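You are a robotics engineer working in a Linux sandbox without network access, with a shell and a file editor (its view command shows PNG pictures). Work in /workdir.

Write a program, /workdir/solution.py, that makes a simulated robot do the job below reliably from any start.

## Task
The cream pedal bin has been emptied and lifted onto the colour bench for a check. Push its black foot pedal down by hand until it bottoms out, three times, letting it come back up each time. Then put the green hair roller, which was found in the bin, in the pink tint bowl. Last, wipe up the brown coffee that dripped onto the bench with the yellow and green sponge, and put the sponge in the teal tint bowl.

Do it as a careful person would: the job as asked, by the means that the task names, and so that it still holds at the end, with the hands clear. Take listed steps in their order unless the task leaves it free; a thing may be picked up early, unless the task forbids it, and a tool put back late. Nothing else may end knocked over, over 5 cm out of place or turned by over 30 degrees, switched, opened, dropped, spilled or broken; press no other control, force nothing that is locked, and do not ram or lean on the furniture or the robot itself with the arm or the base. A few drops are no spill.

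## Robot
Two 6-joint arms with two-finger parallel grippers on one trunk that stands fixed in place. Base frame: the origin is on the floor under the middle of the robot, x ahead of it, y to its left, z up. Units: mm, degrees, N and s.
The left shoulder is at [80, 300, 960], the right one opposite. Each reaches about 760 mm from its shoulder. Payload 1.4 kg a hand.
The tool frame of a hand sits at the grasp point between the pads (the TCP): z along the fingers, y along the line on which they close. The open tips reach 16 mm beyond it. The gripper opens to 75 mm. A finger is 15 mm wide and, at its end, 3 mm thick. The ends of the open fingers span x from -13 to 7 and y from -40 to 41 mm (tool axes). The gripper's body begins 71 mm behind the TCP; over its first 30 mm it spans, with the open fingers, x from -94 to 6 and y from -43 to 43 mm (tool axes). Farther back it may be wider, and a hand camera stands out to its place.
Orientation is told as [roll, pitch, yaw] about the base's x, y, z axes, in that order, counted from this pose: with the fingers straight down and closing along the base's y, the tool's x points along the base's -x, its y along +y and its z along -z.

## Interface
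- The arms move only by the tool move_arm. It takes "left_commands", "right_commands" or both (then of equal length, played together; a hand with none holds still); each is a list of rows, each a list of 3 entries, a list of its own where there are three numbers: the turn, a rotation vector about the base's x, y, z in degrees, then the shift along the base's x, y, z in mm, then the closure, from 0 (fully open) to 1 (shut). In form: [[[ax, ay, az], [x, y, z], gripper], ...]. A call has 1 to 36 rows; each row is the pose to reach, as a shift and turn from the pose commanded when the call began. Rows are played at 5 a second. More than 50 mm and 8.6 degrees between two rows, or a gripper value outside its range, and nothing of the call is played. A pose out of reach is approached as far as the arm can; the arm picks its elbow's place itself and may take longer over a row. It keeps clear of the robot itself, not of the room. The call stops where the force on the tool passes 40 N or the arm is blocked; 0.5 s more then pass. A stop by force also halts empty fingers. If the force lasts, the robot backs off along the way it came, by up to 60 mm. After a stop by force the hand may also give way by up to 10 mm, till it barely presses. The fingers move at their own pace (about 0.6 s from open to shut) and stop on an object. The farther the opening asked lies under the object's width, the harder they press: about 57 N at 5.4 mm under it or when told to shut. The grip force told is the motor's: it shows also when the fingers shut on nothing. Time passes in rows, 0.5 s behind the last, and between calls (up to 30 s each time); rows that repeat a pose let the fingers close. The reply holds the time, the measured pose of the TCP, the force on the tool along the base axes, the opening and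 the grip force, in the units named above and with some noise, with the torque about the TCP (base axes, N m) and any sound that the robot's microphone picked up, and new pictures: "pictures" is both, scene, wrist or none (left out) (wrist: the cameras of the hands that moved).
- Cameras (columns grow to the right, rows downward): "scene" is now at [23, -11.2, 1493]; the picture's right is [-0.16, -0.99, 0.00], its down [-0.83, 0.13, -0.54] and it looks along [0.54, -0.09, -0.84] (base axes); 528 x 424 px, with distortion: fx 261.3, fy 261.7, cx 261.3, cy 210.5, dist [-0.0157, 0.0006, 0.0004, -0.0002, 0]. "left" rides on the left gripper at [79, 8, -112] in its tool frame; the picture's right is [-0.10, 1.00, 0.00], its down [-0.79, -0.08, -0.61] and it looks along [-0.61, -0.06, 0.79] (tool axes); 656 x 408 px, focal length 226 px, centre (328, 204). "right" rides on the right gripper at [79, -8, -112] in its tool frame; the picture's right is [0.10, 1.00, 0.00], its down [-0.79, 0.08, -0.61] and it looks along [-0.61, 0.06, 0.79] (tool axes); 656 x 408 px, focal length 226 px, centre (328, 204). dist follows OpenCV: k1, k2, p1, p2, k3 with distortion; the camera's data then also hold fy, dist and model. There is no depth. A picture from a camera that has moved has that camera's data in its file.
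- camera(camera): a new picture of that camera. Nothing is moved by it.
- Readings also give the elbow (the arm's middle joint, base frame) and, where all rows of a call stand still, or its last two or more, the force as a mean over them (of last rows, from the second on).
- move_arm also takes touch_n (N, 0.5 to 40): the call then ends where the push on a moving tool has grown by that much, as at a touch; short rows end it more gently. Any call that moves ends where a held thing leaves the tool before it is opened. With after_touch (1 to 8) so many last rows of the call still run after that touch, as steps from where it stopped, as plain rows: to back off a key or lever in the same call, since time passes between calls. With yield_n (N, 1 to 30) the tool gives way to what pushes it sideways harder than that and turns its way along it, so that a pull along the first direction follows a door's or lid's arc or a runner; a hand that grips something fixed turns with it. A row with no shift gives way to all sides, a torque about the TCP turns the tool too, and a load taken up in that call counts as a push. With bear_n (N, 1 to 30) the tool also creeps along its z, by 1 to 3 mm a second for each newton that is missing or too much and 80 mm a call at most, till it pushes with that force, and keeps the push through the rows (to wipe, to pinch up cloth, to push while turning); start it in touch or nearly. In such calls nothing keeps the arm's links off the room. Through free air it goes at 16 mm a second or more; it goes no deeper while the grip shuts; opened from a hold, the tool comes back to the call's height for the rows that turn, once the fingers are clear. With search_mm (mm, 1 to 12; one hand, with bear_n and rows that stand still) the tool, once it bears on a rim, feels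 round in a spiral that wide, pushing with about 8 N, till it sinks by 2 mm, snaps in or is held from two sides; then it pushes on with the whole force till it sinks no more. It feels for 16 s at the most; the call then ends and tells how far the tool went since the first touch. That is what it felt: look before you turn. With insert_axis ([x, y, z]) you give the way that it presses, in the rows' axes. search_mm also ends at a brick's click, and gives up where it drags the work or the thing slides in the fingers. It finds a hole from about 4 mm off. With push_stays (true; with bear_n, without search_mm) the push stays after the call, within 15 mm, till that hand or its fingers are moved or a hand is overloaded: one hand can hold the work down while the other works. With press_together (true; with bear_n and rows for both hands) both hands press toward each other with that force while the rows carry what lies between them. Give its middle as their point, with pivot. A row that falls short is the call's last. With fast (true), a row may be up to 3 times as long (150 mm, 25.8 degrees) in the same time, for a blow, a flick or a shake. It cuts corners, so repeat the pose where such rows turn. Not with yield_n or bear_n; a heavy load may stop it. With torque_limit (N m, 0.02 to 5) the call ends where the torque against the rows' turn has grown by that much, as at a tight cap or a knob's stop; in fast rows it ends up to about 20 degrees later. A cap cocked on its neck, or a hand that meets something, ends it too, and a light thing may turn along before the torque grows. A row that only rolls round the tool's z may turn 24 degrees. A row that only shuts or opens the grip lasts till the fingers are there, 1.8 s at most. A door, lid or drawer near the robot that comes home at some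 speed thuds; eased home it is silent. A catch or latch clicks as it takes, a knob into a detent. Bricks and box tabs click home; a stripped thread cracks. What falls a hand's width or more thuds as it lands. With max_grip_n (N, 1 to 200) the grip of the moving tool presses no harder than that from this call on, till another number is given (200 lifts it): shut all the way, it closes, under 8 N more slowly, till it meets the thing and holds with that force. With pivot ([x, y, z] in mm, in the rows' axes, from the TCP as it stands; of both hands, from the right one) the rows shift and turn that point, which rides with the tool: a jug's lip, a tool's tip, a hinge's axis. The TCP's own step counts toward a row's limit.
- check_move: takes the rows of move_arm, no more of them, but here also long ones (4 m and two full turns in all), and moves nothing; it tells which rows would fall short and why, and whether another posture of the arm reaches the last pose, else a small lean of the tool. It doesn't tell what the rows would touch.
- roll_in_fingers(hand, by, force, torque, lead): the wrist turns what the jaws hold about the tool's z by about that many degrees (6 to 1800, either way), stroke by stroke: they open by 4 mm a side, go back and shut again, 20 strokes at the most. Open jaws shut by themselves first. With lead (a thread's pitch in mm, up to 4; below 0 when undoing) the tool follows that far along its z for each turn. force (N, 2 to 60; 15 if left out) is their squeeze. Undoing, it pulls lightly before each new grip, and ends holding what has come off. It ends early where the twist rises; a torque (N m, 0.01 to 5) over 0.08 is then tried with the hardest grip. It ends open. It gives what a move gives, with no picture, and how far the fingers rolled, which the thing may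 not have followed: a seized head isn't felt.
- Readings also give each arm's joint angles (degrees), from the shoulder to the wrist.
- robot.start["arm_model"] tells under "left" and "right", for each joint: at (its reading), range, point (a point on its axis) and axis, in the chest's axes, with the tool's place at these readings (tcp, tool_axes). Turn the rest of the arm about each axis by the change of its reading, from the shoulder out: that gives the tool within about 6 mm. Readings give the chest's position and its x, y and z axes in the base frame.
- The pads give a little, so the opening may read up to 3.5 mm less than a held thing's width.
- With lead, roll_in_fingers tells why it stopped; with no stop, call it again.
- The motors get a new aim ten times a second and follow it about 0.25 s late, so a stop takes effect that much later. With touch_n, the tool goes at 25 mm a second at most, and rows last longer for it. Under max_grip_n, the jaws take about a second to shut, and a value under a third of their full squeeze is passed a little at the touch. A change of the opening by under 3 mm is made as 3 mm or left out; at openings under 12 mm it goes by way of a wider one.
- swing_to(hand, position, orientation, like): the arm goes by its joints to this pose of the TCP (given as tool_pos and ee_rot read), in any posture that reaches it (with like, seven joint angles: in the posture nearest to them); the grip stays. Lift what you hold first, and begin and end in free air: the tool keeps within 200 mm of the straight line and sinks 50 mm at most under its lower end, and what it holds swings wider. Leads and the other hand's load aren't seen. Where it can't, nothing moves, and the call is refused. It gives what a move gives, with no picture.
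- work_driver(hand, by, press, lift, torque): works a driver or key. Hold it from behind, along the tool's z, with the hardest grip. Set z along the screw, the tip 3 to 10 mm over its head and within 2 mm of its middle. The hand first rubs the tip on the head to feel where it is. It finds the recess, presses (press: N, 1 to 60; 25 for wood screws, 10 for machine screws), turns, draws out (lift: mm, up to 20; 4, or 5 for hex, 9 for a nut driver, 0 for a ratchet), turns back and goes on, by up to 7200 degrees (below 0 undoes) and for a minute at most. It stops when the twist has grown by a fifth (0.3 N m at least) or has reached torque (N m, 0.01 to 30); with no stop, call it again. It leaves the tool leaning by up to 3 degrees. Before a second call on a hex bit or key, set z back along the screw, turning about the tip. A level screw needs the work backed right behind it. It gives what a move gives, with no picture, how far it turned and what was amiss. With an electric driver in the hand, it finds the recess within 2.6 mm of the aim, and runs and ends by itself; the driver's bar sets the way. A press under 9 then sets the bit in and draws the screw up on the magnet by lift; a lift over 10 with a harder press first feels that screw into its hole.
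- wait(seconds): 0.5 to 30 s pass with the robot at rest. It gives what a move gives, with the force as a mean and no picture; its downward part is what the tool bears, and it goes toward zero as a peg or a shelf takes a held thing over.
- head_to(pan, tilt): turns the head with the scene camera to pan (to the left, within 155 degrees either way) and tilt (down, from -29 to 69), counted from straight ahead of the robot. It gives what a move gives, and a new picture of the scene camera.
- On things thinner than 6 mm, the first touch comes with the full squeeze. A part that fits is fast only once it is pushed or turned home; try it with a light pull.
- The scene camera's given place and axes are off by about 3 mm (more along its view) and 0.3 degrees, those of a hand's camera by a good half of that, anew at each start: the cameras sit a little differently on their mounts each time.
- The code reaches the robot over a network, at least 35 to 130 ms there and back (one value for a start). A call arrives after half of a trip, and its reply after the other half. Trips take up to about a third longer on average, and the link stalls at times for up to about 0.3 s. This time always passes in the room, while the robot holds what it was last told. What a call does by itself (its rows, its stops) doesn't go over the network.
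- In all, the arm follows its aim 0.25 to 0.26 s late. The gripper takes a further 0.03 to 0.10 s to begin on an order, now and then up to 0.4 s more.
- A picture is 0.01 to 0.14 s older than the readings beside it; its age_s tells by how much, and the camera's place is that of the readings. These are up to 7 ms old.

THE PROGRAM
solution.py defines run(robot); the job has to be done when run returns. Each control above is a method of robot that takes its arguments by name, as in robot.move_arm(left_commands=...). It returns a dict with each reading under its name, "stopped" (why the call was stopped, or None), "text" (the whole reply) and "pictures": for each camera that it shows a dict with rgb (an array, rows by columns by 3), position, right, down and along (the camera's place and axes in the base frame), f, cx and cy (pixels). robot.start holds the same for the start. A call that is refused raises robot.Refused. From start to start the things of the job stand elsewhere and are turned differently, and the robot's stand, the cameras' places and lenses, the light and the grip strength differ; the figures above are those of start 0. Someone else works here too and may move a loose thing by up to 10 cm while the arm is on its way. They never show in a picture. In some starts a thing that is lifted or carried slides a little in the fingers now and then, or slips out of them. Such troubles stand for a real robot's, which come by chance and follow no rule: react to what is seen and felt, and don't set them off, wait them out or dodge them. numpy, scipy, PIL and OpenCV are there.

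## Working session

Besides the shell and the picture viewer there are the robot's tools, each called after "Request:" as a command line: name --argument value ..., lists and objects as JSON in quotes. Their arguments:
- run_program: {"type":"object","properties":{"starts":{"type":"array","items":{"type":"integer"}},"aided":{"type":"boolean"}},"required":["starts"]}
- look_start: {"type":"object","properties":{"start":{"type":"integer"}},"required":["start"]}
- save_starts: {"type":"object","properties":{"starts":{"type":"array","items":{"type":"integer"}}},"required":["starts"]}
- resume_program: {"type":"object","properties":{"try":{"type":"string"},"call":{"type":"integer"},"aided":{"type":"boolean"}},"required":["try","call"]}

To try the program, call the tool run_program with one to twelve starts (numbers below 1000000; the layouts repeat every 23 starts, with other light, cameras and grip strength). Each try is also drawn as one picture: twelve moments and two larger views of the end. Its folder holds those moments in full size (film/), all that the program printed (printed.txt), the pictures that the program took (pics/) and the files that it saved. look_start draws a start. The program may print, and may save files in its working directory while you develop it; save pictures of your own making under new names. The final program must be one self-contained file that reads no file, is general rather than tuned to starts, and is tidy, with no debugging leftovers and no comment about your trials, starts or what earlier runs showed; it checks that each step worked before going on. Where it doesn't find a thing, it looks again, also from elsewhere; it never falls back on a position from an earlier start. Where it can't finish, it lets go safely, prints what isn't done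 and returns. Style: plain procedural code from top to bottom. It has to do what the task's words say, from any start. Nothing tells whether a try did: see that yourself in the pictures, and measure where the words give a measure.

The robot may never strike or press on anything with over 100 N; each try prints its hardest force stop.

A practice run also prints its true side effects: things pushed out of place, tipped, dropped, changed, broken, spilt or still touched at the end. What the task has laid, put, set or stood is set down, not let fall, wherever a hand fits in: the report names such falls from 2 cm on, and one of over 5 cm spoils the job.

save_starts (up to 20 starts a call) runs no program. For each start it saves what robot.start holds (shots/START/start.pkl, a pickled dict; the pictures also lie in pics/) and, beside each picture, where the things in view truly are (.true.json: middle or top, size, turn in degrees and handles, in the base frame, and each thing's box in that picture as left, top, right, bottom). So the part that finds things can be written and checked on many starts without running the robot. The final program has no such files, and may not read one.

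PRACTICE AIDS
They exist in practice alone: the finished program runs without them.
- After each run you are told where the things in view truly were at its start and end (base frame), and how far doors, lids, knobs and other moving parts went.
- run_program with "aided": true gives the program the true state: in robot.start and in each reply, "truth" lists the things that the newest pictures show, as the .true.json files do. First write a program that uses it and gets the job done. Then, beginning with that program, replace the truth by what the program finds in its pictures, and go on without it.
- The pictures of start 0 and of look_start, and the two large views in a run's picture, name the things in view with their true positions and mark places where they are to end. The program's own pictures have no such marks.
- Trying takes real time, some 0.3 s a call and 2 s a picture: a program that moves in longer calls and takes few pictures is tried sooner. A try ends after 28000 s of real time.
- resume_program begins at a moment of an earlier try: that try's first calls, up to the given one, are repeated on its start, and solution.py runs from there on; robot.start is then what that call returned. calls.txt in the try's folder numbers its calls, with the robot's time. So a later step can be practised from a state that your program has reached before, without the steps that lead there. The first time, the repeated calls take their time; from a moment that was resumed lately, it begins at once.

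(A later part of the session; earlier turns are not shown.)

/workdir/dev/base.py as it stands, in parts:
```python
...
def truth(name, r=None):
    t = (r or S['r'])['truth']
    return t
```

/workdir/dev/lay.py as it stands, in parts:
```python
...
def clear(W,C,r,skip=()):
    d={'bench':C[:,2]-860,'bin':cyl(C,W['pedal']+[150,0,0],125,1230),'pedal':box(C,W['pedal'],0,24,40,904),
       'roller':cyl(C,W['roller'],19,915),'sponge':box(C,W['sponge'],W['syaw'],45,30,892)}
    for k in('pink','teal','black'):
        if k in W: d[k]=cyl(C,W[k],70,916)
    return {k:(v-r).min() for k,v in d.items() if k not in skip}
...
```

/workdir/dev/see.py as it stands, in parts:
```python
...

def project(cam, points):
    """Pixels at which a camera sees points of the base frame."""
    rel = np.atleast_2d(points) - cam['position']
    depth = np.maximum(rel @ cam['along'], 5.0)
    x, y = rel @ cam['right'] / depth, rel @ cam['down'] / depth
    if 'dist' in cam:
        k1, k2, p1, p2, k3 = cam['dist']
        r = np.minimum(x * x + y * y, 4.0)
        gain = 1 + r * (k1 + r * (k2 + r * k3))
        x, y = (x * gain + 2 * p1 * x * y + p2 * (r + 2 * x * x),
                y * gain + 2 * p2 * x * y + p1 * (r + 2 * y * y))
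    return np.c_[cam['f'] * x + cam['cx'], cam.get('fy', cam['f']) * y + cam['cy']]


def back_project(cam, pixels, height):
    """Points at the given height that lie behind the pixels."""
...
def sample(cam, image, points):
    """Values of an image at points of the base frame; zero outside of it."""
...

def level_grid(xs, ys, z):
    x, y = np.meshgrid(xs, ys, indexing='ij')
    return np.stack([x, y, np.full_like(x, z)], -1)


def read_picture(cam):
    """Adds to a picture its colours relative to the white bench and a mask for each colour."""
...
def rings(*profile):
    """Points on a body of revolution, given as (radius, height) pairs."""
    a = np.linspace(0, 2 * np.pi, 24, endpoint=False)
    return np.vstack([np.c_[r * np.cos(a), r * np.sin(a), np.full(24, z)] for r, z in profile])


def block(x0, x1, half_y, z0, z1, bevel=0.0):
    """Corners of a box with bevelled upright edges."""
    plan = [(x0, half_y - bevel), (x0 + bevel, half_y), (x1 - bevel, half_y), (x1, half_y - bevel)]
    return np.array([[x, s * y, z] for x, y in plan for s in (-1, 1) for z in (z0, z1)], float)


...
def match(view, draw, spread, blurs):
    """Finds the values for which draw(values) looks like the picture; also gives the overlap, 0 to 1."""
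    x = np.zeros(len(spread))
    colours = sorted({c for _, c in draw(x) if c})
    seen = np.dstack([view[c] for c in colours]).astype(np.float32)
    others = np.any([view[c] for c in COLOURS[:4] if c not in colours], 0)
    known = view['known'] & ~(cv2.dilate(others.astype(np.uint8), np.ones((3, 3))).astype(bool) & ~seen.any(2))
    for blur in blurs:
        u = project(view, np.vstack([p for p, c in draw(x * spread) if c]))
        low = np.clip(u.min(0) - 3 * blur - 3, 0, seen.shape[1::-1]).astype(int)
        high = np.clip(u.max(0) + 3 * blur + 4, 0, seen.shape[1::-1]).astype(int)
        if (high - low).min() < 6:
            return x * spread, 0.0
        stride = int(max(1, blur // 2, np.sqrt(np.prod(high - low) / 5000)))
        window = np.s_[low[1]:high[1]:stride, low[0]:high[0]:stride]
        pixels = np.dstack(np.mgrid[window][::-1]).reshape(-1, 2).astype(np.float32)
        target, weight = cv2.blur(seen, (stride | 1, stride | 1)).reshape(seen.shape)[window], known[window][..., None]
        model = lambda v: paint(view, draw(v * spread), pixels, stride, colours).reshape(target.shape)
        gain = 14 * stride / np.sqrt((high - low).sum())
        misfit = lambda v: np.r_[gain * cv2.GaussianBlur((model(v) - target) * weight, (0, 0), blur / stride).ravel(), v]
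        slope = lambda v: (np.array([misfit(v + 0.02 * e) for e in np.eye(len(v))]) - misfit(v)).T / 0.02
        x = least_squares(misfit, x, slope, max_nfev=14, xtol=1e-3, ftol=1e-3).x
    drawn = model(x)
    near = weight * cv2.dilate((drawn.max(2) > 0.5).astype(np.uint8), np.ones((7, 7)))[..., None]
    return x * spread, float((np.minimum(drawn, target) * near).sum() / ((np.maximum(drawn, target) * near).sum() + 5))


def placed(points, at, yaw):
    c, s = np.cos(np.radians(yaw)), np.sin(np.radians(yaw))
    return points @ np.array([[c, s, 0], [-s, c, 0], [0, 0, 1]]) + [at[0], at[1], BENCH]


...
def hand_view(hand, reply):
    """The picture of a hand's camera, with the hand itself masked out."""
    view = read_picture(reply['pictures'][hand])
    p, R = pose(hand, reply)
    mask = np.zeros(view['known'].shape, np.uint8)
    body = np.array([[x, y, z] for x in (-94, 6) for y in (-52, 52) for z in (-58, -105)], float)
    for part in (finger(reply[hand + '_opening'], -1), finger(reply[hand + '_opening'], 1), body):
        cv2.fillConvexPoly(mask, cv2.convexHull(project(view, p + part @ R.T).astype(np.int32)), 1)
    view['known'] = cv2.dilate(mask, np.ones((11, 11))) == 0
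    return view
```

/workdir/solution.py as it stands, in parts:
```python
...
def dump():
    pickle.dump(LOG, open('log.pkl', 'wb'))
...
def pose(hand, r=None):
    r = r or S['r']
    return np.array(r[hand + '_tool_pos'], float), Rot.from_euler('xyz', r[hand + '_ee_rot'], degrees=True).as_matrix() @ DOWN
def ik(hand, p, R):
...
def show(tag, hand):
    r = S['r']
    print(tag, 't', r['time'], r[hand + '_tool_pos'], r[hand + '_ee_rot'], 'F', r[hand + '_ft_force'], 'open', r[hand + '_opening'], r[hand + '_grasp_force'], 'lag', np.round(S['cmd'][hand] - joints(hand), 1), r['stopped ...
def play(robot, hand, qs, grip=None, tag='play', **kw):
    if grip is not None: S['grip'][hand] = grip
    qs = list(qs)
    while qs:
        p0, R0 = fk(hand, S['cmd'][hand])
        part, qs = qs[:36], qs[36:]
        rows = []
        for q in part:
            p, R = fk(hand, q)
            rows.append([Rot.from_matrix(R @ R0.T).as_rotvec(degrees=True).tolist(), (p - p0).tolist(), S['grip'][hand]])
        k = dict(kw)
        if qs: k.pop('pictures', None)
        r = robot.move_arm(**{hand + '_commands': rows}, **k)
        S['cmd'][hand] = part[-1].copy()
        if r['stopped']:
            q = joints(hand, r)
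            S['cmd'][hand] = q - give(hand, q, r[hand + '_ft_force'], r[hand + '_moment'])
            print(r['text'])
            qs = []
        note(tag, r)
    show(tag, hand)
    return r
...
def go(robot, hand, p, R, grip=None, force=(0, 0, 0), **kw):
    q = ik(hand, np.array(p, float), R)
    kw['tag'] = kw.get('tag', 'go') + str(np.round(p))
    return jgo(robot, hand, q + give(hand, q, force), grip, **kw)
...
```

View /workdir/dev/z.png

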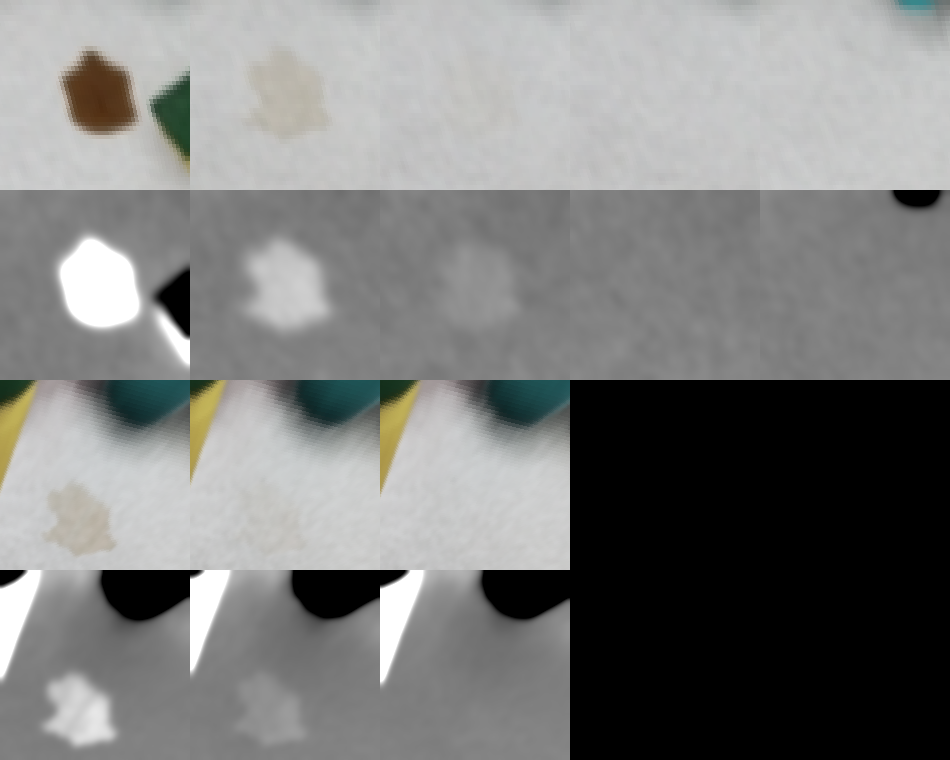

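```bash
cd /workdir/dev; cat > main.py <<'E'
"""Presses the bin's pedal three times, puts the hair roller in the pink bowl,
wipes up the coffee with the sponge and puts the sponge in the teal bowl.

Things are found by matching their outlines in the scene camera. Close to a thing, the
hand's camera tells where the fingers truly are. Units: mm, degrees, N.
"""
from itertools import product

import cv2
import numpy as np
from scipy.optimize import least_squares
from scipy.spatial.transform import Rotation as Rot

BENCH = 860.0                       # height of the bench top
UP = np.array([0.0, 0.0, 1.0])
DOWN = np.diag([-1.0, 1.0, -1.0])   # tool axes with the fingers straight down
SIDE = {'left': 1.0, 'right': -1.0}

UPPER_ARM, FOREARM, WRIST_LINK, FOREARM_BEND = 264.0, 252.3, 74.0, 13.8
WRIST_POINT = np.array([-44.0, 0.0, -166.3])        # in the tool frame
STIFFNESS = np.array([75, 75, 75, 9.5, 9.5, 9.5])   # of the joints, N m per radian
FRICTION_LAG = np.array([0.15, 0.5, 0.4, 0.4, 0.15, 0.2])
FULL_OPENING, FINGER_TIP = 75.0, 16.0

PEDAL_AHEAD, PEDAL_TOP, PEDAL_STROKE = 150.0, 44.0, 26.0
BIN_HEIGHT, BOWL_HEIGHT, BOWL_RADIUS = 345.0, 56.0, 66.0
HOVER = BENCH + 92.0                # the empty fingers pass over all low things at this height
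WIPE_FORCE = 5.5

world = {}      # the things as last seen, by name
arms = {}       # for each hand: the commanded joints, the closure and what it holds
latest = {}     # the last reply and the last survey picture


# ---------------------------------------------------------------- shapes

def rings(*profile):
    """Points on a body of revolution, given as (radius, height) pairs."""
    a = np.linspace(0, 2 * np.pi, 24, endpoint=False)
    return np.vstack([np.c_[r * np.cos(a), r * np.sin(a), np.full(24, z)] for r, z in profile])


def block(x0, x1, half_y, z0, z1, bevel=3.0):
    """Corners of a box with bevelled upright edges."""
    plan = [(x0, half_y - bevel), (x0 + bevel, half_y), (x1 - bevel, half_y), (x1, half_y - bevel)]
    return np.array([[x, s * y, z] for x, y in plan for s in (-1, 1) for z in (z0, z1)], float)


def bowl(colour):
    body = rings((38, 0), (52, 20), (BOWL_RADIUS, BOWL_HEIGHT))
    return dict(parts=[(body, colour), (block(60, 102, 17, 49, 55), colour)], yaws=range(0, 360, 30),
                solids=[(0, 0, 0, BOWL_RADIUS, BOWL_HEIGHT), (82, 20, 17, 0, BOWL_HEIGHT)])


def sponge(parts, half_width, height):
    return dict(parts=parts, yaws=range(0, 180, 30), solids=[(0, 45, half_width, 0, height)],
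                height=height, grip_height=height - 8, least_opening=6, squeeze=18)


def roller(points, yaws, solid, grip_height):
    return dict(parts=[(points, 'green')], yaws=yaws, solids=[solid],
                height=solid[4], grip_height=grip_height, least_opening=20, squeeze=12)


# parts: convex pieces with their colour; solids: (middle x, half x, half y, rounding, top)
SHAPES = {
    'bin': dict(parts=[(rings((125, 0), (125, 22)), 'dark'), (rings((122, 22), (122, 200)), None),
                       (block(-172, -126, 40, 34, PEDAL_TOP), 'dark')],
                solids=[(0, 0, 0, 126, BIN_HEIGHT + 30), (-PEDAL_AHEAD, 23, 40, 0, PEDAL_TOP)]),
    'pink bowl': bowl('pink'),
    'teal bowl': bowl('teal'),
    'sponge': sponge([(block(-45, 45, 30, 0, 24), 'yellow'), (block(-45, 45, 30, 24, 32), 'green')], 30, 32),
    'sponge upside down': sponge([(block(-45, 45, 30, 0, 8), 'green'), (block(-45, 45, 30, 8, 32), 'yellow')], 30, 32),
    'roller': roller(rings((18, 0), (18, 55)), [0], (0, 0, 0, 19, 55), 33),
    'roller lying': roller(rings((18, -27.5), (18, 27.5))[:, ::-1] + 18 * UP, range(0, 180, 30),
                           (0, 28, 18, 0, 36), 21),
}


def placed(points, at, yaw):
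    """A shape's points for a thing that stands on the bench."""
    return points @ Rot.from_euler('z', yaw, degrees=True).as_matrix().T + [at[0], at[1], BENCH]


def level(heading):
    return np.array([np.cos(np.radians(heading)), np.sin(np.radians(heading)), 0.0])


def level_grid(xs, ys, z):
    x, y = np.meshgrid(xs, ys, indexing='ij')
    return np.stack([x, y, np.full_like(x, z)], -1)


# ---------------------------------------------------------------- arm geometry

def orient(heading, tilt, lean=0.0, roll=0.0):
    """Tool axes with the fingers tilted from straight down toward the heading."""
    turn = Rot.from_euler('ZXY', [heading, lean, -tilt], degrees=True) * Rot.from_euler('z', roll, degrees=True)
    return turn.as_matrix() @ DOWN


def arm_base(hand):
    return np.array([60.0, 300.0 * SIDE[hand], 960.0])


def bearing(hand, point):
    """Heading from the arm's base to a point."""
    return np.degrees(np.arctan2(point[1] - arm_base(hand)[1], point[0] - arm_base(hand)[0]))


def joints_for(hand, p, R):
    """The six joint angles for a tool pose; out of reach, the arm is stretched toward it."""
    wrist = p + R @ WRIST_POINT - arm_base(hand)
    swing = np.arctan2(wrist[1], wrist[0])
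    out, fingers = level(np.degrees(swing)), R[:, 2]
    tilt = np.arctan2(fingers @ out, -fingers[2])
    motor = np.cos(tilt) * out + np.sin(tilt) * UP
    r, h = wrist @ out - 20 - WRIST_LINK * np.sin(tilt), wrist[2] + WRIST_LINK * np.cos(tilt)
    bend = np.arccos(np.clip((r * r + h * h - UPPER_ARM ** 2 - FOREARM ** 2) / (2 * UPPER_ARM * FOREARM), -1, 1))
    shoulder = np.arctan2(r, h) - np.arctan2(FOREARM * np.sin(bend), UPPER_ARM + FOREARM * np.cos(bend))
    elbow = bend + np.radians(FOREARM_BEND)
    return np.degrees([swing, shoulder, elbow, np.pi - tilt - shoulder - elbow,
                       np.arcsin(fingers[1] * out[0] - fingers[0] * out[1]),
                       np.arctan2(-R[:, 1] @ motor, -R[:, 0] @ motor)])


def chain(hand, q):
    """The tool's position and axes, and a point and the direction of each joint's axis."""
    a = np.radians(q)
    out, across = level(q[0]), level(q[0] + 90)
    ray = lambda angle: np.sin(angle) * out + np.cos(angle) * UP
    shoulder = arm_base(hand) + 20 * out
    elbow = shoulder + UPPER_ARM * ray(a[1])
    knuckle = elbow + FOREARM * ray(a[1] + a[2] - np.radians(FOREARM_BEND))
    link, motor = ray(a[1:4].sum()), ray(a[1:4].sum() - np.pi / 2)
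    wrist = knuckle + WRIST_LINK * link
    fingers = np.cos(a[4]) * link + np.sin(a[4]) * across
    side = np.cos(a[4]) * across - np.sin(a[4]) * link
    R = np.array([-np.cos(a[5]) * motor - np.sin(a[5]) * side, np.cos(a[5]) * side - np.sin(a[5]) * motor, fingers]).T
    return (wrist - R @ WRIST_POINT, R, np.array([arm_base(hand), shoulder, elbow, knuckle, wrist, wrist]),
            np.array([UP, across, across, across, motor, -fingers]))


def spare_reach(q):
    """How much farther the arm could stretch; negative near the end of a wrist joint's range."""
    if abs(q[3]) > 83 or abs(q[4]) > 75 or abs(q[5]) > 110:
        return -1.0
    return (UPPER_ARM + FOREARM) * (1 - np.cos(np.radians(q[2] - FOREARM_BEND) / 2))


def joints_within_reach(hand, p, R):
    """Joint angles for the pose, with the fingers tilted farther outward if the reach needs it."""
    outward = Rot.from_rotvec(-level(bearing(hand, p) + 90), degrees=True).as_matrix()
    for _ in range(20):
        q = joints_for(hand, p, R)
        if q[2] > FOREARM_BEND + 14:
            break
        R = outward @ R
    return q


def give(hand, q, force, moment=(0.0, 0.0, 0.0)):
    """How far the soft joints must be commanded beyond q for the tool to exert this load."""
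    p, _, points, axes = chain(hand, q)
    return np.degrees((axes * (np.cross(p - points, force) / 1000 + moment)).sum(1) / STIFFNESS)


def finger_balls():
    """Balls (x, y, z, radius) that fill one finger, y counted from its pad."""
    sections = ((14, -9, 4), (4, -15, 7), (-10, -26, 12), (-25, -42, 17), (-42, -62, 22), (-58, -84, 25))
    return np.array([[x, thick / 2, z, thick / 2 + 1] for z, back, thick in sections
                     for x in np.linspace(back + thick / 2, 7 - thick / 2, (20 - back) // 14 + 1)])


FINGER_BALLS = finger_balls()
BODY_BALLS = np.array([[x, y, -85, 19] for x in (-80, -56, -32, -8) for y in (-30, 0, 30)]
                      + [[-44, 0, z, 33] for z in (-115, -140, -166, -190)]
                      + [[x, 4, -120, 9] for x in (0, 20, 40, 60)] + [[84, 8, -118, 17]], float)


def arm_balls(hand, q, opening):
    """Middles and radii of balls that fill the hand, its camera, the wrist and the forearm."""
    p, R, points, axes = chain(hand, q)
    pad = FINGER_BALLS + [0, opening / 2, 0, 0]
    tool = np.vstack([pad, pad * [1, -1, 1, 1], BODY_BALLS * [1, SIDE[hand], 1, 1]])
    motors = [points[4] + 50 * axes[4], points[4] + 75 * axes[4], points[3] + 40 * axes[4]]
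    forearm = [points[3] + k * (points[2] - points[3]) for k in np.linspace(0, 1, 6)]
    return np.vstack([p + tool[:, :3] @ R.T, motors, forearm]), np.r_[tool[:, 3], [35] * 3, [40] * 6]


def solids(but=()):
    """Rows (x, y, cos, sin, half x, half y, rounding, top) for the things on the bench."""
    return np.array([[*(thing['at'] + x * level(thing['yaw'])[:2]), *level(thing['yaw'])[:2], *size]
                     for name, thing in world.items() if name not in but
                     for x, *size in SHAPES[thing['shape']]['solids']]).reshape(-1, 8)


def distances(points, obstacles):
    """For each point, the distance to the nearest of the solids."""
    x, y, cos, sin, half_x, half_y, rounding, top = obstacles.T
    dx, dy = points[:, :1] - x, points[:, 1:2] - y
    a, b = np.abs(dx * cos + dy * sin) - half_x, np.abs(dy * cos - dx * sin) - half_y
    plan = np.hypot(np.maximum(a, 0), np.maximum(b, 0)) + np.minimum(np.maximum(a, b), 0) - rounding
    above = points[:, 2:] - BENCH - top
    gap = np.hypot(np.maximum(plan, 0), np.maximum(above, 0)) + np.minimum(np.maximum(plan, above), 0)
    return gap.min(1, initial=500.0)


def clearance(hand, q, opening, obstacles, load=None, free_tips=False):
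    """The least gap between the arm and the room, less an allowance for the hand's uncertain lean."""
    p, R = chain(hand, q)[:2]
    middles, radii = arm_balls(hand, q, opening)
    lever = np.linalg.norm(middles - p, axis=1)
    gaps = distances(middles, obstacles)
    if free_tips:
        gaps[lever < 40] = 500.0
    gaps = np.minimum(gaps, np.where(middles[:, 2] > p[2], middles[:, 2] - BENCH, 500.0) + 60 * (lever < 70))
    gap = (gaps - radii - 0.06 * np.minimum(lever, 150)).min()
    return gap if load is None else min(gap, distances(p + load @ R.T, obstacles).min())


# ---------------------------------------------------------------- moving

def tool_pose(hand):
    reply = latest['reply']
    return (np.array(reply[hand + '_tool_pos'], float),
            Rot.from_euler('xyz', reply[hand + '_ee_rot'], degrees=True).as_matrix() @ DOWN)


def joints_now(hand):
    return joints_for(hand, *tool_pose(hand))


def opening_now(hand):
    return latest['reply'][hand + '_opening']


def between(hand, q0, q1, step):
    """Joint rows from q0 to q1, with the tool going at most about step mm from one to the next."""
    length = np.linalg.norm(chain(hand, q1)[0] - chain(hand, q0)[0])
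    count = int(np.ceil(max(length / step, np.abs(q1 - q0).max() / 8, 1)))
    while True:
        rows = np.linspace(q0, q1, count + 1)
        poses = [chain(hand, q)[:2] for q in rows]
        if all(np.linalg.norm(p1 - p0) < 45 and np.trace(R1 @ R0.T) > 1 + 2 * np.cos(np.radians(8))
               for (p0, R0), (p1, R1) in zip(poses, poses[1:])):
            return list(rows[1:])
        count += 1


def move(robot, hand, goals, step=30.0, rest=0, opening=None, **options):
    """Commands the joints through the goals. False if the robot stopped on the way."""
    arm = arms[hand]
    if opening is not None:
        arm['closure'] = 1 - opening / FULL_OPENING
    path = [q for q0, q1 in zip([arm['aim']] + goals, goals) for q in between(hand, q0, q1, step)]
    path += [goals[-1]] * rest
    pictures = options.pop('pictures', None)
    latest['heard'] = ''
    while path:
        part, path = path[:36], path[36:]
        p0, R0 = chain(hand, arm['aim'])[:2]
        rows = [[Rot.from_matrix(R @ R0.T).as_rotvec(degrees=True).tolist(), (p - p0).tolist(), arm['closure']]
                for p, R, _, _ in (chain(hand, q) for q in part)]
        if pictures and not path:
            options['pictures'] = pictures
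        reply = latest['reply'] = robot.move_arm(**{hand + '_commands': rows}, **options)
        latest['heard'] += ''.join(line for line in reply['text'].splitlines() if line.startswith('heard'))
        arm['aim'] = part[-1]
        if reply['stopped']:
            print(f"{hand} arm stopped: {reply['stopped']}")
            q = joints_now(hand)
            arm['aim'] = q - give(hand, q, reply[hand + '_ft_force'], reply[hand + '_moment'])
            return False
    return True


def reach(robot, hand, p, R, step=12.0, within=None, **options):
    """A short move to a pose; if within is given, it is corrected till the readings are that close."""
    goal = joints_within_reach(hand, p, R)
    lead = FRICTION_LAG * np.tanh((goal - joints_now(hand)) / 0.3)
    if not move(robot, hand, [goal + lead], step, **options):
        return False
    for _ in range(3 if within else 0):
        if np.linalg.norm(tool_pose(hand)[0] - p) < within:
            break
        if not move(robot, hand, [arms[hand]['aim'] + np.clip(goal - joints_now(hand), -1.2, 1.2)], step):
            return False
    return True


def travel(robot, hand, p, R, opening=None):
    """A long move through free air, drawn back and raised as far as the things in the way need."""
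    start, goal = joints_now(hand), joints_within_reach(hand, p, R)
    held = arms[hand]['held']
    obstacles, load = solids(), held['points'] if held else None
    gap = lambda q: clearance(hand, q, max(opening_now(hand), opening or 0), obstacles, load)
    wanted = min(25.0, gap(start) - 1, gap(goal) - 1)

    def withdrawn(q, back, rise):
        at, axes = chain(hand, q)[:2]
        return joints_within_reach(hand, at - back * level(q[0]) + rise * UP, axes)

    best = None
    for back, rise in sorted(product((0, 50, 100, 160), (0, 30, 70)), key=sum):
        route = [withdrawn(start, back, rise), withdrawn(goal, back, rise), goal]
        rows = [q for q0, q1 in zip([start] + route, route) for q in np.linspace(q0, q1, 10)]
        least = min(gap(q) for q in rows) - 50 * any(abs(q[3]) > 87 for q in route)
        if best is None or least > best[0]:
            best = least, route
        if least >= wanted:
            break
    arms[hand]['parked'] = False
    return move(robot, hand, best[1], 22.0 if held else 32.0, opening=opening)


def rise(robot, hand, height, step=12.0):
    """Lifts the tool straight up to the height, if it is lower."""
    p, R = tool_pose(hand)
    return p[2] > height - 5 or reach(robot, hand, np.r_[p[:2], height], R, step)


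def park(robot, hand):
    """Swings an empty arm out to its side, clear of the bench and of the scene camera's view."""
    if not arms[hand]['parked']:
        rise(robot, hand, HOVER + 25, 20.0)
        arms[hand]['parked'] = travel(robot, hand, np.array([200, 540 * SIDE[hand], 1010.0]),
                                      orient(60 * SIDE[hand], 20), FULL_OPENING)


# ---------------------------------------------------------------- seeing

#SEE#


def fit(view, thing, leeway, yaw_leeway, blurs):
    """The thing's best place in a picture, the overlap there and, for a hand's camera, the hand's error."""
    parts, tcp = SHAPES[thing['shape']]['parts'], view.get('tcp')

    def draw(x):
        drawn = [(placed(points, thing['at'] + x[:2], thing['yaw'] + x[2]), colour) for points, colour in parts]
        if tcp is None:
            return drawn
        turn = Rot.from_rotvec(x[6:], degrees=True).as_matrix()
        return [(tcp + (points - tcp - x[3:6]) @ turn, colour) for points, colour in drawn]

    spread = [leeway, leeway, yaw_leeway] + ([] if tcp is None else [6, 6, 6, 3, 3, 3])
    x, overlap = match(view, draw, np.array(spread, float), blurs)
    return dict(thing, at=thing['at'] + x[:2], yaw=thing['yaw'] + x[2]), overlap, x[3:]


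def blobs(mask):
    """Pixel lists of the connected parts of a mask."""
    count, labels, stats, _ = cv2.connectedComponentsWithStats(mask.astype(np.uint8))
    return [np.argwhere(labels == k)[:, ::-1] for k in range(1, count) if stats[k, 4] >= 12]


def on_bench(point):
    return 300 < point[0] < 900 and abs(point[1]) < 700


def find(view, name):
    """Looks for the roller, the sponge or a bowl anywhere in a picture."""
    shapes = [shape for shape in SHAPES if shape.startswith(name)]
    mask = np.any([view[colour] for _, colour in SHAPES[name]['parts']], 0) & view['known']
    scale = 4 if 'tcp' in view else 1
    best, best_overlap = None, 0.68
    for blob in blobs(cv2.morphologyEx(mask.astype(np.uint8), cv2.MORPH_CLOSE, np.ones((3, 3)))):
        at = back_project(view, blob.mean(0), BENCH + SHAPES[name]['solids'][0][4] / 2)[0]
        outline = project(view, placed(np.vstack([points for points, _ in SHAPES[name]['parts']]), at, 0))
        if not on_bench(at) or not 0.3 < len(blob) / cv2.contourArea(cv2.convexHull(outline.astype(np.float32))) < 2.5:
            continue
        for shape in shapes:
            guesses = [dict(shape=shape, at=at[:2], yaw=yaw) for yaw in SHAPES[shape]['yaws']]
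            guesses = sorted((fit(view, guess, 20, 10, [2 * scale])[:2] for guess in guesses), key=lambda g: -g[1])
            thing, overlap, _ = fit(view, guesses[0][0], 20, 20, [scale, 1] if scale > 1 else [1])
            overlap -= 0.02 * (shape != name)
            if overlap > best_overlap:
                best, best_overlap = thing, overlap
    return best


def find_bin(view):
    """Finds the bin by its black pedal, base ring and lid rim against the light wall and bench."""
    dark = cv2.GaussianBlur(view['dark'].astype(np.float32), (0, 0), 1.5)
    arc = lambda radius, z: [-radius * level(a) + z * UP for a in (-60, -45, -30, 30, 45, 60)]
    marks = [(arc(125, 11), 1.0), (arc(126, BIN_HEIGHT - 3), 1.0), (arc(122, 60) + arc(122, 290), -1.0),
             (arc(160, 0), -1.0), ([[-PEDAL_AHEAD + x, y, PEDAL_TOP] for x in (-12, 12) for y in (-28, 0, 28)], 1.0)]
    places = level_grid(np.arange(520., 900, 6), np.arange(-400., 400, 6), 0).reshape(-1, 1, 3)
    yaws = range(-45, 46, 15)
    scores = np.array([sum(sign * sample(view, dark, places + placed(np.array(points), (0, 0), yaw)).mean(1)
                           for points, sign in marks) for yaw in yaws])
    turn, place = np.unravel_index(scores.argmax(), scores.shape)
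    thing, overlap, _ = fit(view, dict(shape='bin', at=places[place, 0, :2], yaw=yaws[turn]), 10, 10, [2, 1])
    return thing if scores.max() > 1.2 and overlap > 0.55 else None


def find_coffee(view):
    """Bench points of the brown patch that lies on bare bench."""
    grid = level_grid(np.arange(330., 760, 3), np.arange(-600., 600, 3), BENCH)
    brown, bare = sample(view, view['brown'], grid), sample(view, view['bare'], grid)
    best, best_score = None, 0.5
    for blob in blobs(brown):
        patch = np.zeros(brown.shape, np.uint8)
        patch[blob[:, 1], blob[:, 0]] = 1
        around = cv2.dilate(patch, np.ones((15, 15))) > cv2.dilate(patch, np.ones((7, 7)))
        size = 3 * np.ptp(blob, axis=0)
        score = bare[around].mean()
        if 25 < size.min() and size.max() < 140 and blob[:, 1].max() < len(grid) - 1 and score > best_score:
            best, best_score = grid[blob[:, 1], blob[:, 0]], score
    return best


def scene_view(robot):
    """A new picture of the scene camera, with the arms masked out."""
    view = read_picture(robot.camera(camera='scene')['pictures']['scene'])
    mask = np.zeros(view['known'].shape, np.uint8)
    for hand in SIDE:
        middles, radii = arm_balls(hand, joints_now(hand), opening_now(hand))
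        depths = (middles - view['position']) @ view['along']
        for pixel, radius, depth in zip(project(view, middles), radii, depths):
            if depth > 100:
                cv2.circle(mask, tuple(int(k) for k in pixel), int((radius + 8) * view['f'] / depth), 1, -1)
    view['known'] = mask == 0
    return view


def hand_view(robot, hand):
    """A new picture of a hand's camera, with the hand masked out."""
    view = read_picture(robot.camera(camera=hand)['pictures'][hand])
    p, R = tool_pose(hand)
    finger = np.array([[x, opening_now(hand) / 2 + y, z]
                       for z, back, thick in ((FINGER_TIP, -8, 3), (-52, -82, 25), (-72, -88, 25))
                       for x in (back, 7) for y in (0, thick)])
    body = np.array(list(product((-94, 6), (-52, 52), (-58, -105))))
    mask = np.zeros(view['known'].shape, np.uint8)
    for part in (finger, finger * [1, -1, 1], body):
        cv2.fillConvexPoly(mask, cv2.convexHull(project(view, p + part @ R.T).astype(np.int32)), 1)
    return dict(view, tcp=p, known=cv2.dilate(mask, np.ones((11, 11))) == 0)


def survey(robot, needed):
    """With both arms out of the way, finds the things anew; turns the head till the needed ones are seen."""
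    for hand in SIDE:
        park(robot, hand)
    seen = {}
    for pan, tilt in ((0, 50), (-22, 56), (22, 56), (0, 66)):
        if latest.get('head') != (pan, tilt):
            latest['reply'], latest['head'] = robot.head_to(pan=pan, tilt=tilt), (pan, tilt)
        view = latest['survey'] = scene_view(robot)
        if latest.get('coffee') is None:
            latest['coffee'] = find_coffee(view)
        for name in ('bin', 'pink bowl', 'teal bowl', 'sponge', 'roller'):
            thing = seen.get(name) or (find_bin(view) if name == 'bin' else find(view, name))
            if thing:
                seen[name] = thing
            if thing and name == 'sponge':
                view = dict(view, green=view['green'] & ~silhouette(view, thing, 3))
        if all(name in seen or name == 'coffee' and latest['coffee'] is not None for name in needed):
            break
    world.update(seen)
    for name in ('sponge', 'roller'):
        if name not in seen:
            world.pop(name, None)
    missing = [name for name in needed if name not in seen and (name != 'coffee' or latest['coffee'] is None)]
    if missing:
        print('not found:', ', '.join(missing))
    return not missing


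def silhouette(view, thing, margin):
    """Mask of the pixels that a thing covers."""
    points = placed(np.vstack([points for points, _ in SHAPES[thing['shape']]['parts']]), thing['at'], thing['yaw'])
    mask = np.zeros(view['known'].shape, np.uint8)
    cv2.fillConvexPoly(mask, cv2.convexHull(np.rint(project(view, points)).astype(np.int32)), 1)
    return cv2.dilate(mask, np.ones((margin, margin))) > 0


def sight(view, name):
    """The hand's error (shift, turn) from a thing in its camera; None if the thing is not where it was."""
    thing, overlap, error = fit(view, world[name], 1.5, 2.0, [12, 5, 1.5])
    print(f'   sight {name} overlap {overlap:.2f} error {error.round(1)} dyaw {thing["yaw"] - world[name]["yaw"]:.1f}') #DEV
    if overlap < (0.65 if name == 'bin' else 0.78) or np.linalg.norm(error[:3]) > 26 or np.linalg.norm(error[3:]) > 11:
        return None
    extra = Rot.from_euler('z', world[name]['yaw'] - thing['yaw'], degrees=True)
    shift = error[:3] + np.r_[world[name]['at'] - thing['at'], 0]
    return shift, (extra * Rot.from_rotvec(error[3:], degrees=True)).as_matrix()


def as_read(p, R, error):
    """The readings at which the hand truly has this pose."""
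    return p - error[0], error[1].T @ R


# ---------------------------------------------------------------- the pedal

def plan_press():
    """The hand, the tool pose on the pedal's top and its tilt that keep best clear of the other things."""
    bin_, obstacles = world['bin'], solids()
    best = None
    for hand, aside, swing, tilt, roll in product(SIDE, (0, -14, 14), (0, -15, 15, -30, 30), (30, 35, 40, 45),
                                                  (0, -30, 30, -60, 60, -85, 85)):
        cost = 0.2 * tilt + 0.1 * abs(aside) + 0.05 * abs(swing) + 0.02 * abs(roll)
        if best and 22 - cost <= best[0]:
            continue
        tip = placed(np.array([-PEDAL_AHEAD - 2, aside, PEDAL_TOP]), bin_['at'], bin_['yaw'])
        R = orient(bearing(hand, tip) + swing, tilt, roll=roll)
        p = tip - FINGER_TIP * R[:, 2]
        poses = [joints_for(hand, p + dz * UP, R) for dz in (-PEDAL_STROKE - 4, 0, 40)]
        if min(spare_reach(q) for q in poses) < 20:
            continue
        low = obstacles.copy()
        low[low[:, 7] == PEDAL_TOP, 7] = 0
        gap = min(clearance(hand, q, 0, low, free_tips=True) for q in poses)
        if best is None or min(gap, 22) - cost > best[0]:
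            best = min(gap, 22) - cost, gap, hand, p, R
            dev = aside, swing, tilt, roll #DEV
    print('   press plan', best[1], best[2], dev) #DEV
    return best[2:] if best and best[1] > 0 else None


def lid_is_open(robot):
    """Whether the bin's dark inside shows."""
    view = scene_view(robot)
    mouth = placed(rings((20, BIN_HEIGHT), (50, BIN_HEIGHT), (80, BIN_HEIGHT)), world['bin']['at'], 0)
    return sample(view, view['dark'], mouth).mean() > 0.5


def push_to_bottom(robot, hand, p, R, first_force):
    """Pushes down harder and harder till the pedal goes no farther. Gives the force that did it, or None."""
    def push(height, force):
        q = joints_within_reach(hand, np.r_[p[:2], height], R)
        return move(robot, hand, [q + give(hand, q, -force * UP)], 10.0, rest=1)

    push(p[2], 2.0)
    top = height = tool_pose(hand)[0][2]
    clicked = False
    for force in np.arange(first_force, 42, 5.0):
        went_on = push(height - 3, force)
        clicked = clicked or 'click' in latest['heard']
        before, height = height, tool_pose(hand)[0][2]
        print(f'   push {force} travel {top - height:.1f} {tool_pose(hand)[0] - p} {latest["reply"][hand + "_ft_force"]} {latest["heard"]}') #DEV
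        down = clicked or top - height > PEDAL_STROKE - 2
        if down and (before - height < 3.5 or not went_on):
            return force if clicked or lid_is_open(robot) else None
        if not went_on or height < p[2] - PEDAL_TOP - 2 and not clicked:
            break
    return force if clicked else None


def let_pedal_up(robot, hand, p, R):
    """Takes the load off, lifts the fingers slowly and waits till the lid is down again."""
    move(robot, hand, [joints_within_reach(hand, np.r_[p[:2], tool_pose(hand)[0][2]], R)], 14.0)
    reach(robot, hand, p + 10 * UP, R, 2.0)
    reach(robot, hand, p + 25 * UP, R, 8.0)
    for _ in range(4):
        if not lid_is_open(robot):
            return True
        latest['reply'] = robot.wait(seconds=1.5)
    return False


def press_pedal(robot):
    presses, force = 0, 10.0
    for attempt in range(4):
        plan = survey(robot, ['bin']) and plan_press()
        if not plan:
            continue
        hand, p, R = plan
        back = level(world['bin']['yaw'])
        travel(robot, hand, np.r_[(p - 45 * back)[:2], HOVER + 15], R, FULL_OPENING)
        error = sight(hand_view(robot, hand), 'bin')
        if error is None and attempt == 0:
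            continue
        if error:
            p, R = as_read(p, R, error)
        move(robot, hand, [arms[hand]['aim']], rest=2, opening=0.0, max_grip_n=20)
        reach(robot, hand, p + 35 * UP, R, 15.0)
        while presses < 3:
            reach(robot, hand, p + 14 * UP, R, 8.0, within=4.0)
            needed = push_to_bottom(robot, hand, p, R, force)
            came_up = let_pedal_up(robot, hand, p, R)
            presses += needed is not None
            if needed is None or not came_up:
                break
            force = max(10.0, needed - 10)
        reach(robot, hand, np.r_[(p - 45 * back)[:2], HOVER + 15], R, 15.0)
        if presses == 3:
            return came_up or not lid_is_open(robot)
    return False


# ---------------------------------------------------------------- taking and setting down

def plan_grip(name, hands, tilts, best_tilt):
    """A grip across the thing's width that is in reach and keeps clear of the other things."""
    thing, obstacles = world[name], solids(but=[name])
    shape = SHAPES[thing['shape']]
    upright = len(shape['yaws']) == 1
    slides = (0, -8, 8, -16, 16) if name == 'sponge' else (0,)
    best = None
    for hand in hands:
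        headings = bearing(hand, thing['at']) + np.arange(-75, 76, 15) if upright else thing['yaw'] + np.array([0, 180])
        for heading, tilt, lean, slide in product(headings, tilts, (0,) if upright else (0, -5, 5, -10, 10), slides):
            swing = abs((heading - bearing(hand, thing['at']) + 180) % 360 - 180)
            cost = 0.3 * abs(tilt - best_tilt) + 0.4 * abs(lean) + 0.25 * abs(slide) + 0.03 * swing
            if best and 18 - cost <= best['score']:
                continue
            R = orient(heading, tilt, lean)
            p = np.r_[thing['at'], BENCH + shape['grip_height'] + 0.3 * abs(lean)] + slide * level(heading)
            poses = [joints_for(hand, at, R) for at in (p, p + 30 * UP, np.r_[p[:2], HOVER + 15])]
            spare = min(spare_reach(q) for q in poses)
            if spare < 8:
                continue
            gap = min(clearance(hand, q, FULL_OPENING, obstacles) for q in poses)
            score = min(gap, 18) - cost - 0.2 * max(0, 30 - spare)
            if best is None or score > best['score']:
                best = dict(score=score, gap=gap, hand=hand, p=p, R=R, heading=heading, tilt=tilt, slide=slide)
                best['lean'] = lean #DEV
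    print('   grip plan', best and {k: v for k, v in best.items() if k != 'R'}) #DEV
    return best


def holding(hand):
    """Whether the fingers are still on what they took."""
    held = arms[hand]['held']
    if held and not SHAPES[held['shape']]['least_opening'] < opening_now(hand) < 62:
        print(f"the {held['name']} is not in the fingers")
        arms[hand]['held'] = None
    return arms[hand]['held'] is not None


def take(robot, name, grip):
    """Goes down on the thing, correcting by the hand's camera, grips it and lifts it."""
    hand, p, R = grip['hand'], grip['p'], grip['R']
    shape = SHAPES[world[name]['shape']]
    if not travel(robot, hand, np.r_[(p - 25 * level(grip['heading']))[:2], HOVER], R, FULL_OPENING):
        return False
    for height, within in ((BENCH + shape['height'] + 22, 3.0), (p[2], 2.5)):
        error = sight(hand_view(robot, hand), name)
        if error is None or not reach(robot, hand, *as_read(np.r_[p[:2], height], R, error), 10.0, within):
            return False
    error = sight(hand_view(robot, hand), name)
    if error is None:
        return False
    if np.linalg.norm(tool_pose(hand)[0] + error[0] - p) > 4:
        reach(robot, hand, *as_read(p, R, error), 6.0, 2.5)
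    miss = tool_pose(hand)[0] + error[0] - p
    print('   miss', miss.round(1)) #DEV
    if np.linalg.norm(miss) > 11:
        return False
    move(robot, hand, [arms[hand]['aim']], rest=8, opening=0.0, max_grip_n=shape['squeeze'])
    thing = world.pop(name)
    R_level = orient(grip['heading'], grip['tilt'])
    middle = np.r_[thing['at'], BENCH + shape['height'] / 2]
    points = placed(np.vstack([points for points, _ in shape['parts']]), thing['at'], thing['yaw'])
    arms[hand]['held'] = dict(name=name, shape=thing['shape'], tilt=grip['tilt'], turn=R.T @ error[1] @ R,
                              middle=(middle - p - miss) @ R_level * [1, 0, 1], points=(points - p) @ R_level)
    if holding(hand):
        rise(robot, hand, p[2] - error[0][2] + BOWL_HEIGHT + 16)
    if not holding(hand):
        let_go(robot, hand)
    return holding(hand)


def carrying_pose(hand, middle, heading, tilt):
    """The true tool pose that brings the middle of the held thing to a point."""
    R = orient(heading, tilt)
    return middle - R @ arms[hand]['held']['middle'], R


def let_go(robot, hand, opening=FULL_OPENING):
    """Opens the fingers where they are and lifts them away."""
    move(robot, hand, [arms[hand]['aim']], rest=4, opening=opening)
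    arms[hand]['held'] = None
    rise(robot, hand, tool_pose(hand)[0][2] + 30, 6.0)
    rise(robot, hand, HOVER + 15)


def set_on_bench(robot, hand):
    """Sets the held thing down on a bare spot from which it is easy to take again."""
    held, view, obstacles = arms[hand]['held'], latest['survey'], solids()
    taker = 'left' if held['name'] == 'sponge' else 'right'
    height = SHAPES[held['shape']]['height']
    best = None
    for spot in level_grid(np.arange(380., 620, 15), np.arange(-400., 460, 20), BENCH).reshape(-1, 3):
        bare = sample(view, view['bare'], placed(rings((30, 0), (60, 0), (80, 0)), spot, 0)).mean()
        for swing in (0, -30, 30, -60, 60) if bare > 0.75 else ():
            p, R = carrying_pose(hand, spot + height / 2 * UP, bearing(taker, spot) + swing, held['tilt'])
            q = joints_for(hand, p, R)
            again = joints_for(taker, p, orient(bearing(taker, spot) + swing, 40))
            if min(spare_reach(q), spare_reach(again), spare_reach(joints_for(hand, p + 75 * UP, R))) < 20:
                continue
            score = (min(clearance(hand, q, FULL_OPENING, obstacles, held['points']), 35) + 150 * bare
                     - 0.1 * abs(swing) - 0.04 * np.linalg.norm(p - tool_pose(hand)[0]))
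            if best is None or score > best[0]:
                best = score, p, R @ held['turn'].T
    if best:
        _, p, R = best
        rise(robot, hand, p[2] + BOWL_HEIGHT + 16)
        if travel(robot, hand, p + (BOWL_HEIGHT + 16) * UP, R) and holding(hand):
            reach(robot, hand, p + 12 * UP, R, 10.0)
            reach(robot, hand, p - 4 * UP, R, 4.0)
    else:
        p, R = tool_pose(hand)
        reach(robot, hand, np.r_[p[:2], BENCH + SHAPES[held['shape']]['grip_height']], R, 6.0)
    let_go(robot, hand)


def plan_bowl(hand, name, rest_height):
    """The true tool pose in which the held thing rests in the middle of the bowl."""
    held, obstacles = arms[hand]['held'], solids(but=[name])
    middle = np.r_[world[name]['at'], BENCH + rest_height]
    rim = placed(rings((BOWL_RADIUS, BOWL_HEIGHT)), middle, 0)
    best = None
    for swing, extra, short in product((0, -10, 10, -20, 20, -35, 35), range(0, 31, 3), (0, 4, 8)):
        heading = bearing(hand, middle) + swing
        p, R = carrying_pose(hand, middle - short * level(heading), heading, held['tilt'] + extra)
        poses = [joints_for(hand, p + dz * UP, R) for dz in (0, 70)]
        spare = min(spare_reach(q) for q in poses)
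        if spare < 6:
            continue
        gap = min(min(clearance(hand, q, FULL_OPENING, obstacles) for q in poses),
                  np.linalg.norm(rim - p - R @ BODY_BALLS[-1, :3], axis=1).min() - 26)
        score = min(gap, 18) - 0.5 * extra - 0.06 * abs(swing) - 0.5 * short - 0.35 * max(0, 20 - spare)
        if best is None or score > best[0]:
            best = score, p, R, heading
            dev = swing, extra, short, round(gap), round(spare) #DEV
    print('   bowl plan', best and dev) #DEV
    return best and best[1:]


def put_in_bowl(robot, hand, name):
    """Carries the held thing over the bowl, centres it by the hand's camera, lowers it and lets go."""
    held = arms[hand]['held']
    half = SHAPES[held['shape']]['height'] / 2
    rest_height = 38.0 if held['name'] == 'sponge' else half + 4
    for _ in range(4):
        plan = plan_bowl(hand, name, rest_height)
        if not plan:
            break
        p, R, heading = plan
        over = p + (BOWL_HEIGHT + 22 + half - rest_height) * UP
        if not (travel(robot, hand, over - 45 * level(heading) + 8 * UP, R @ held['turn'].T) and holding(hand)):
            break
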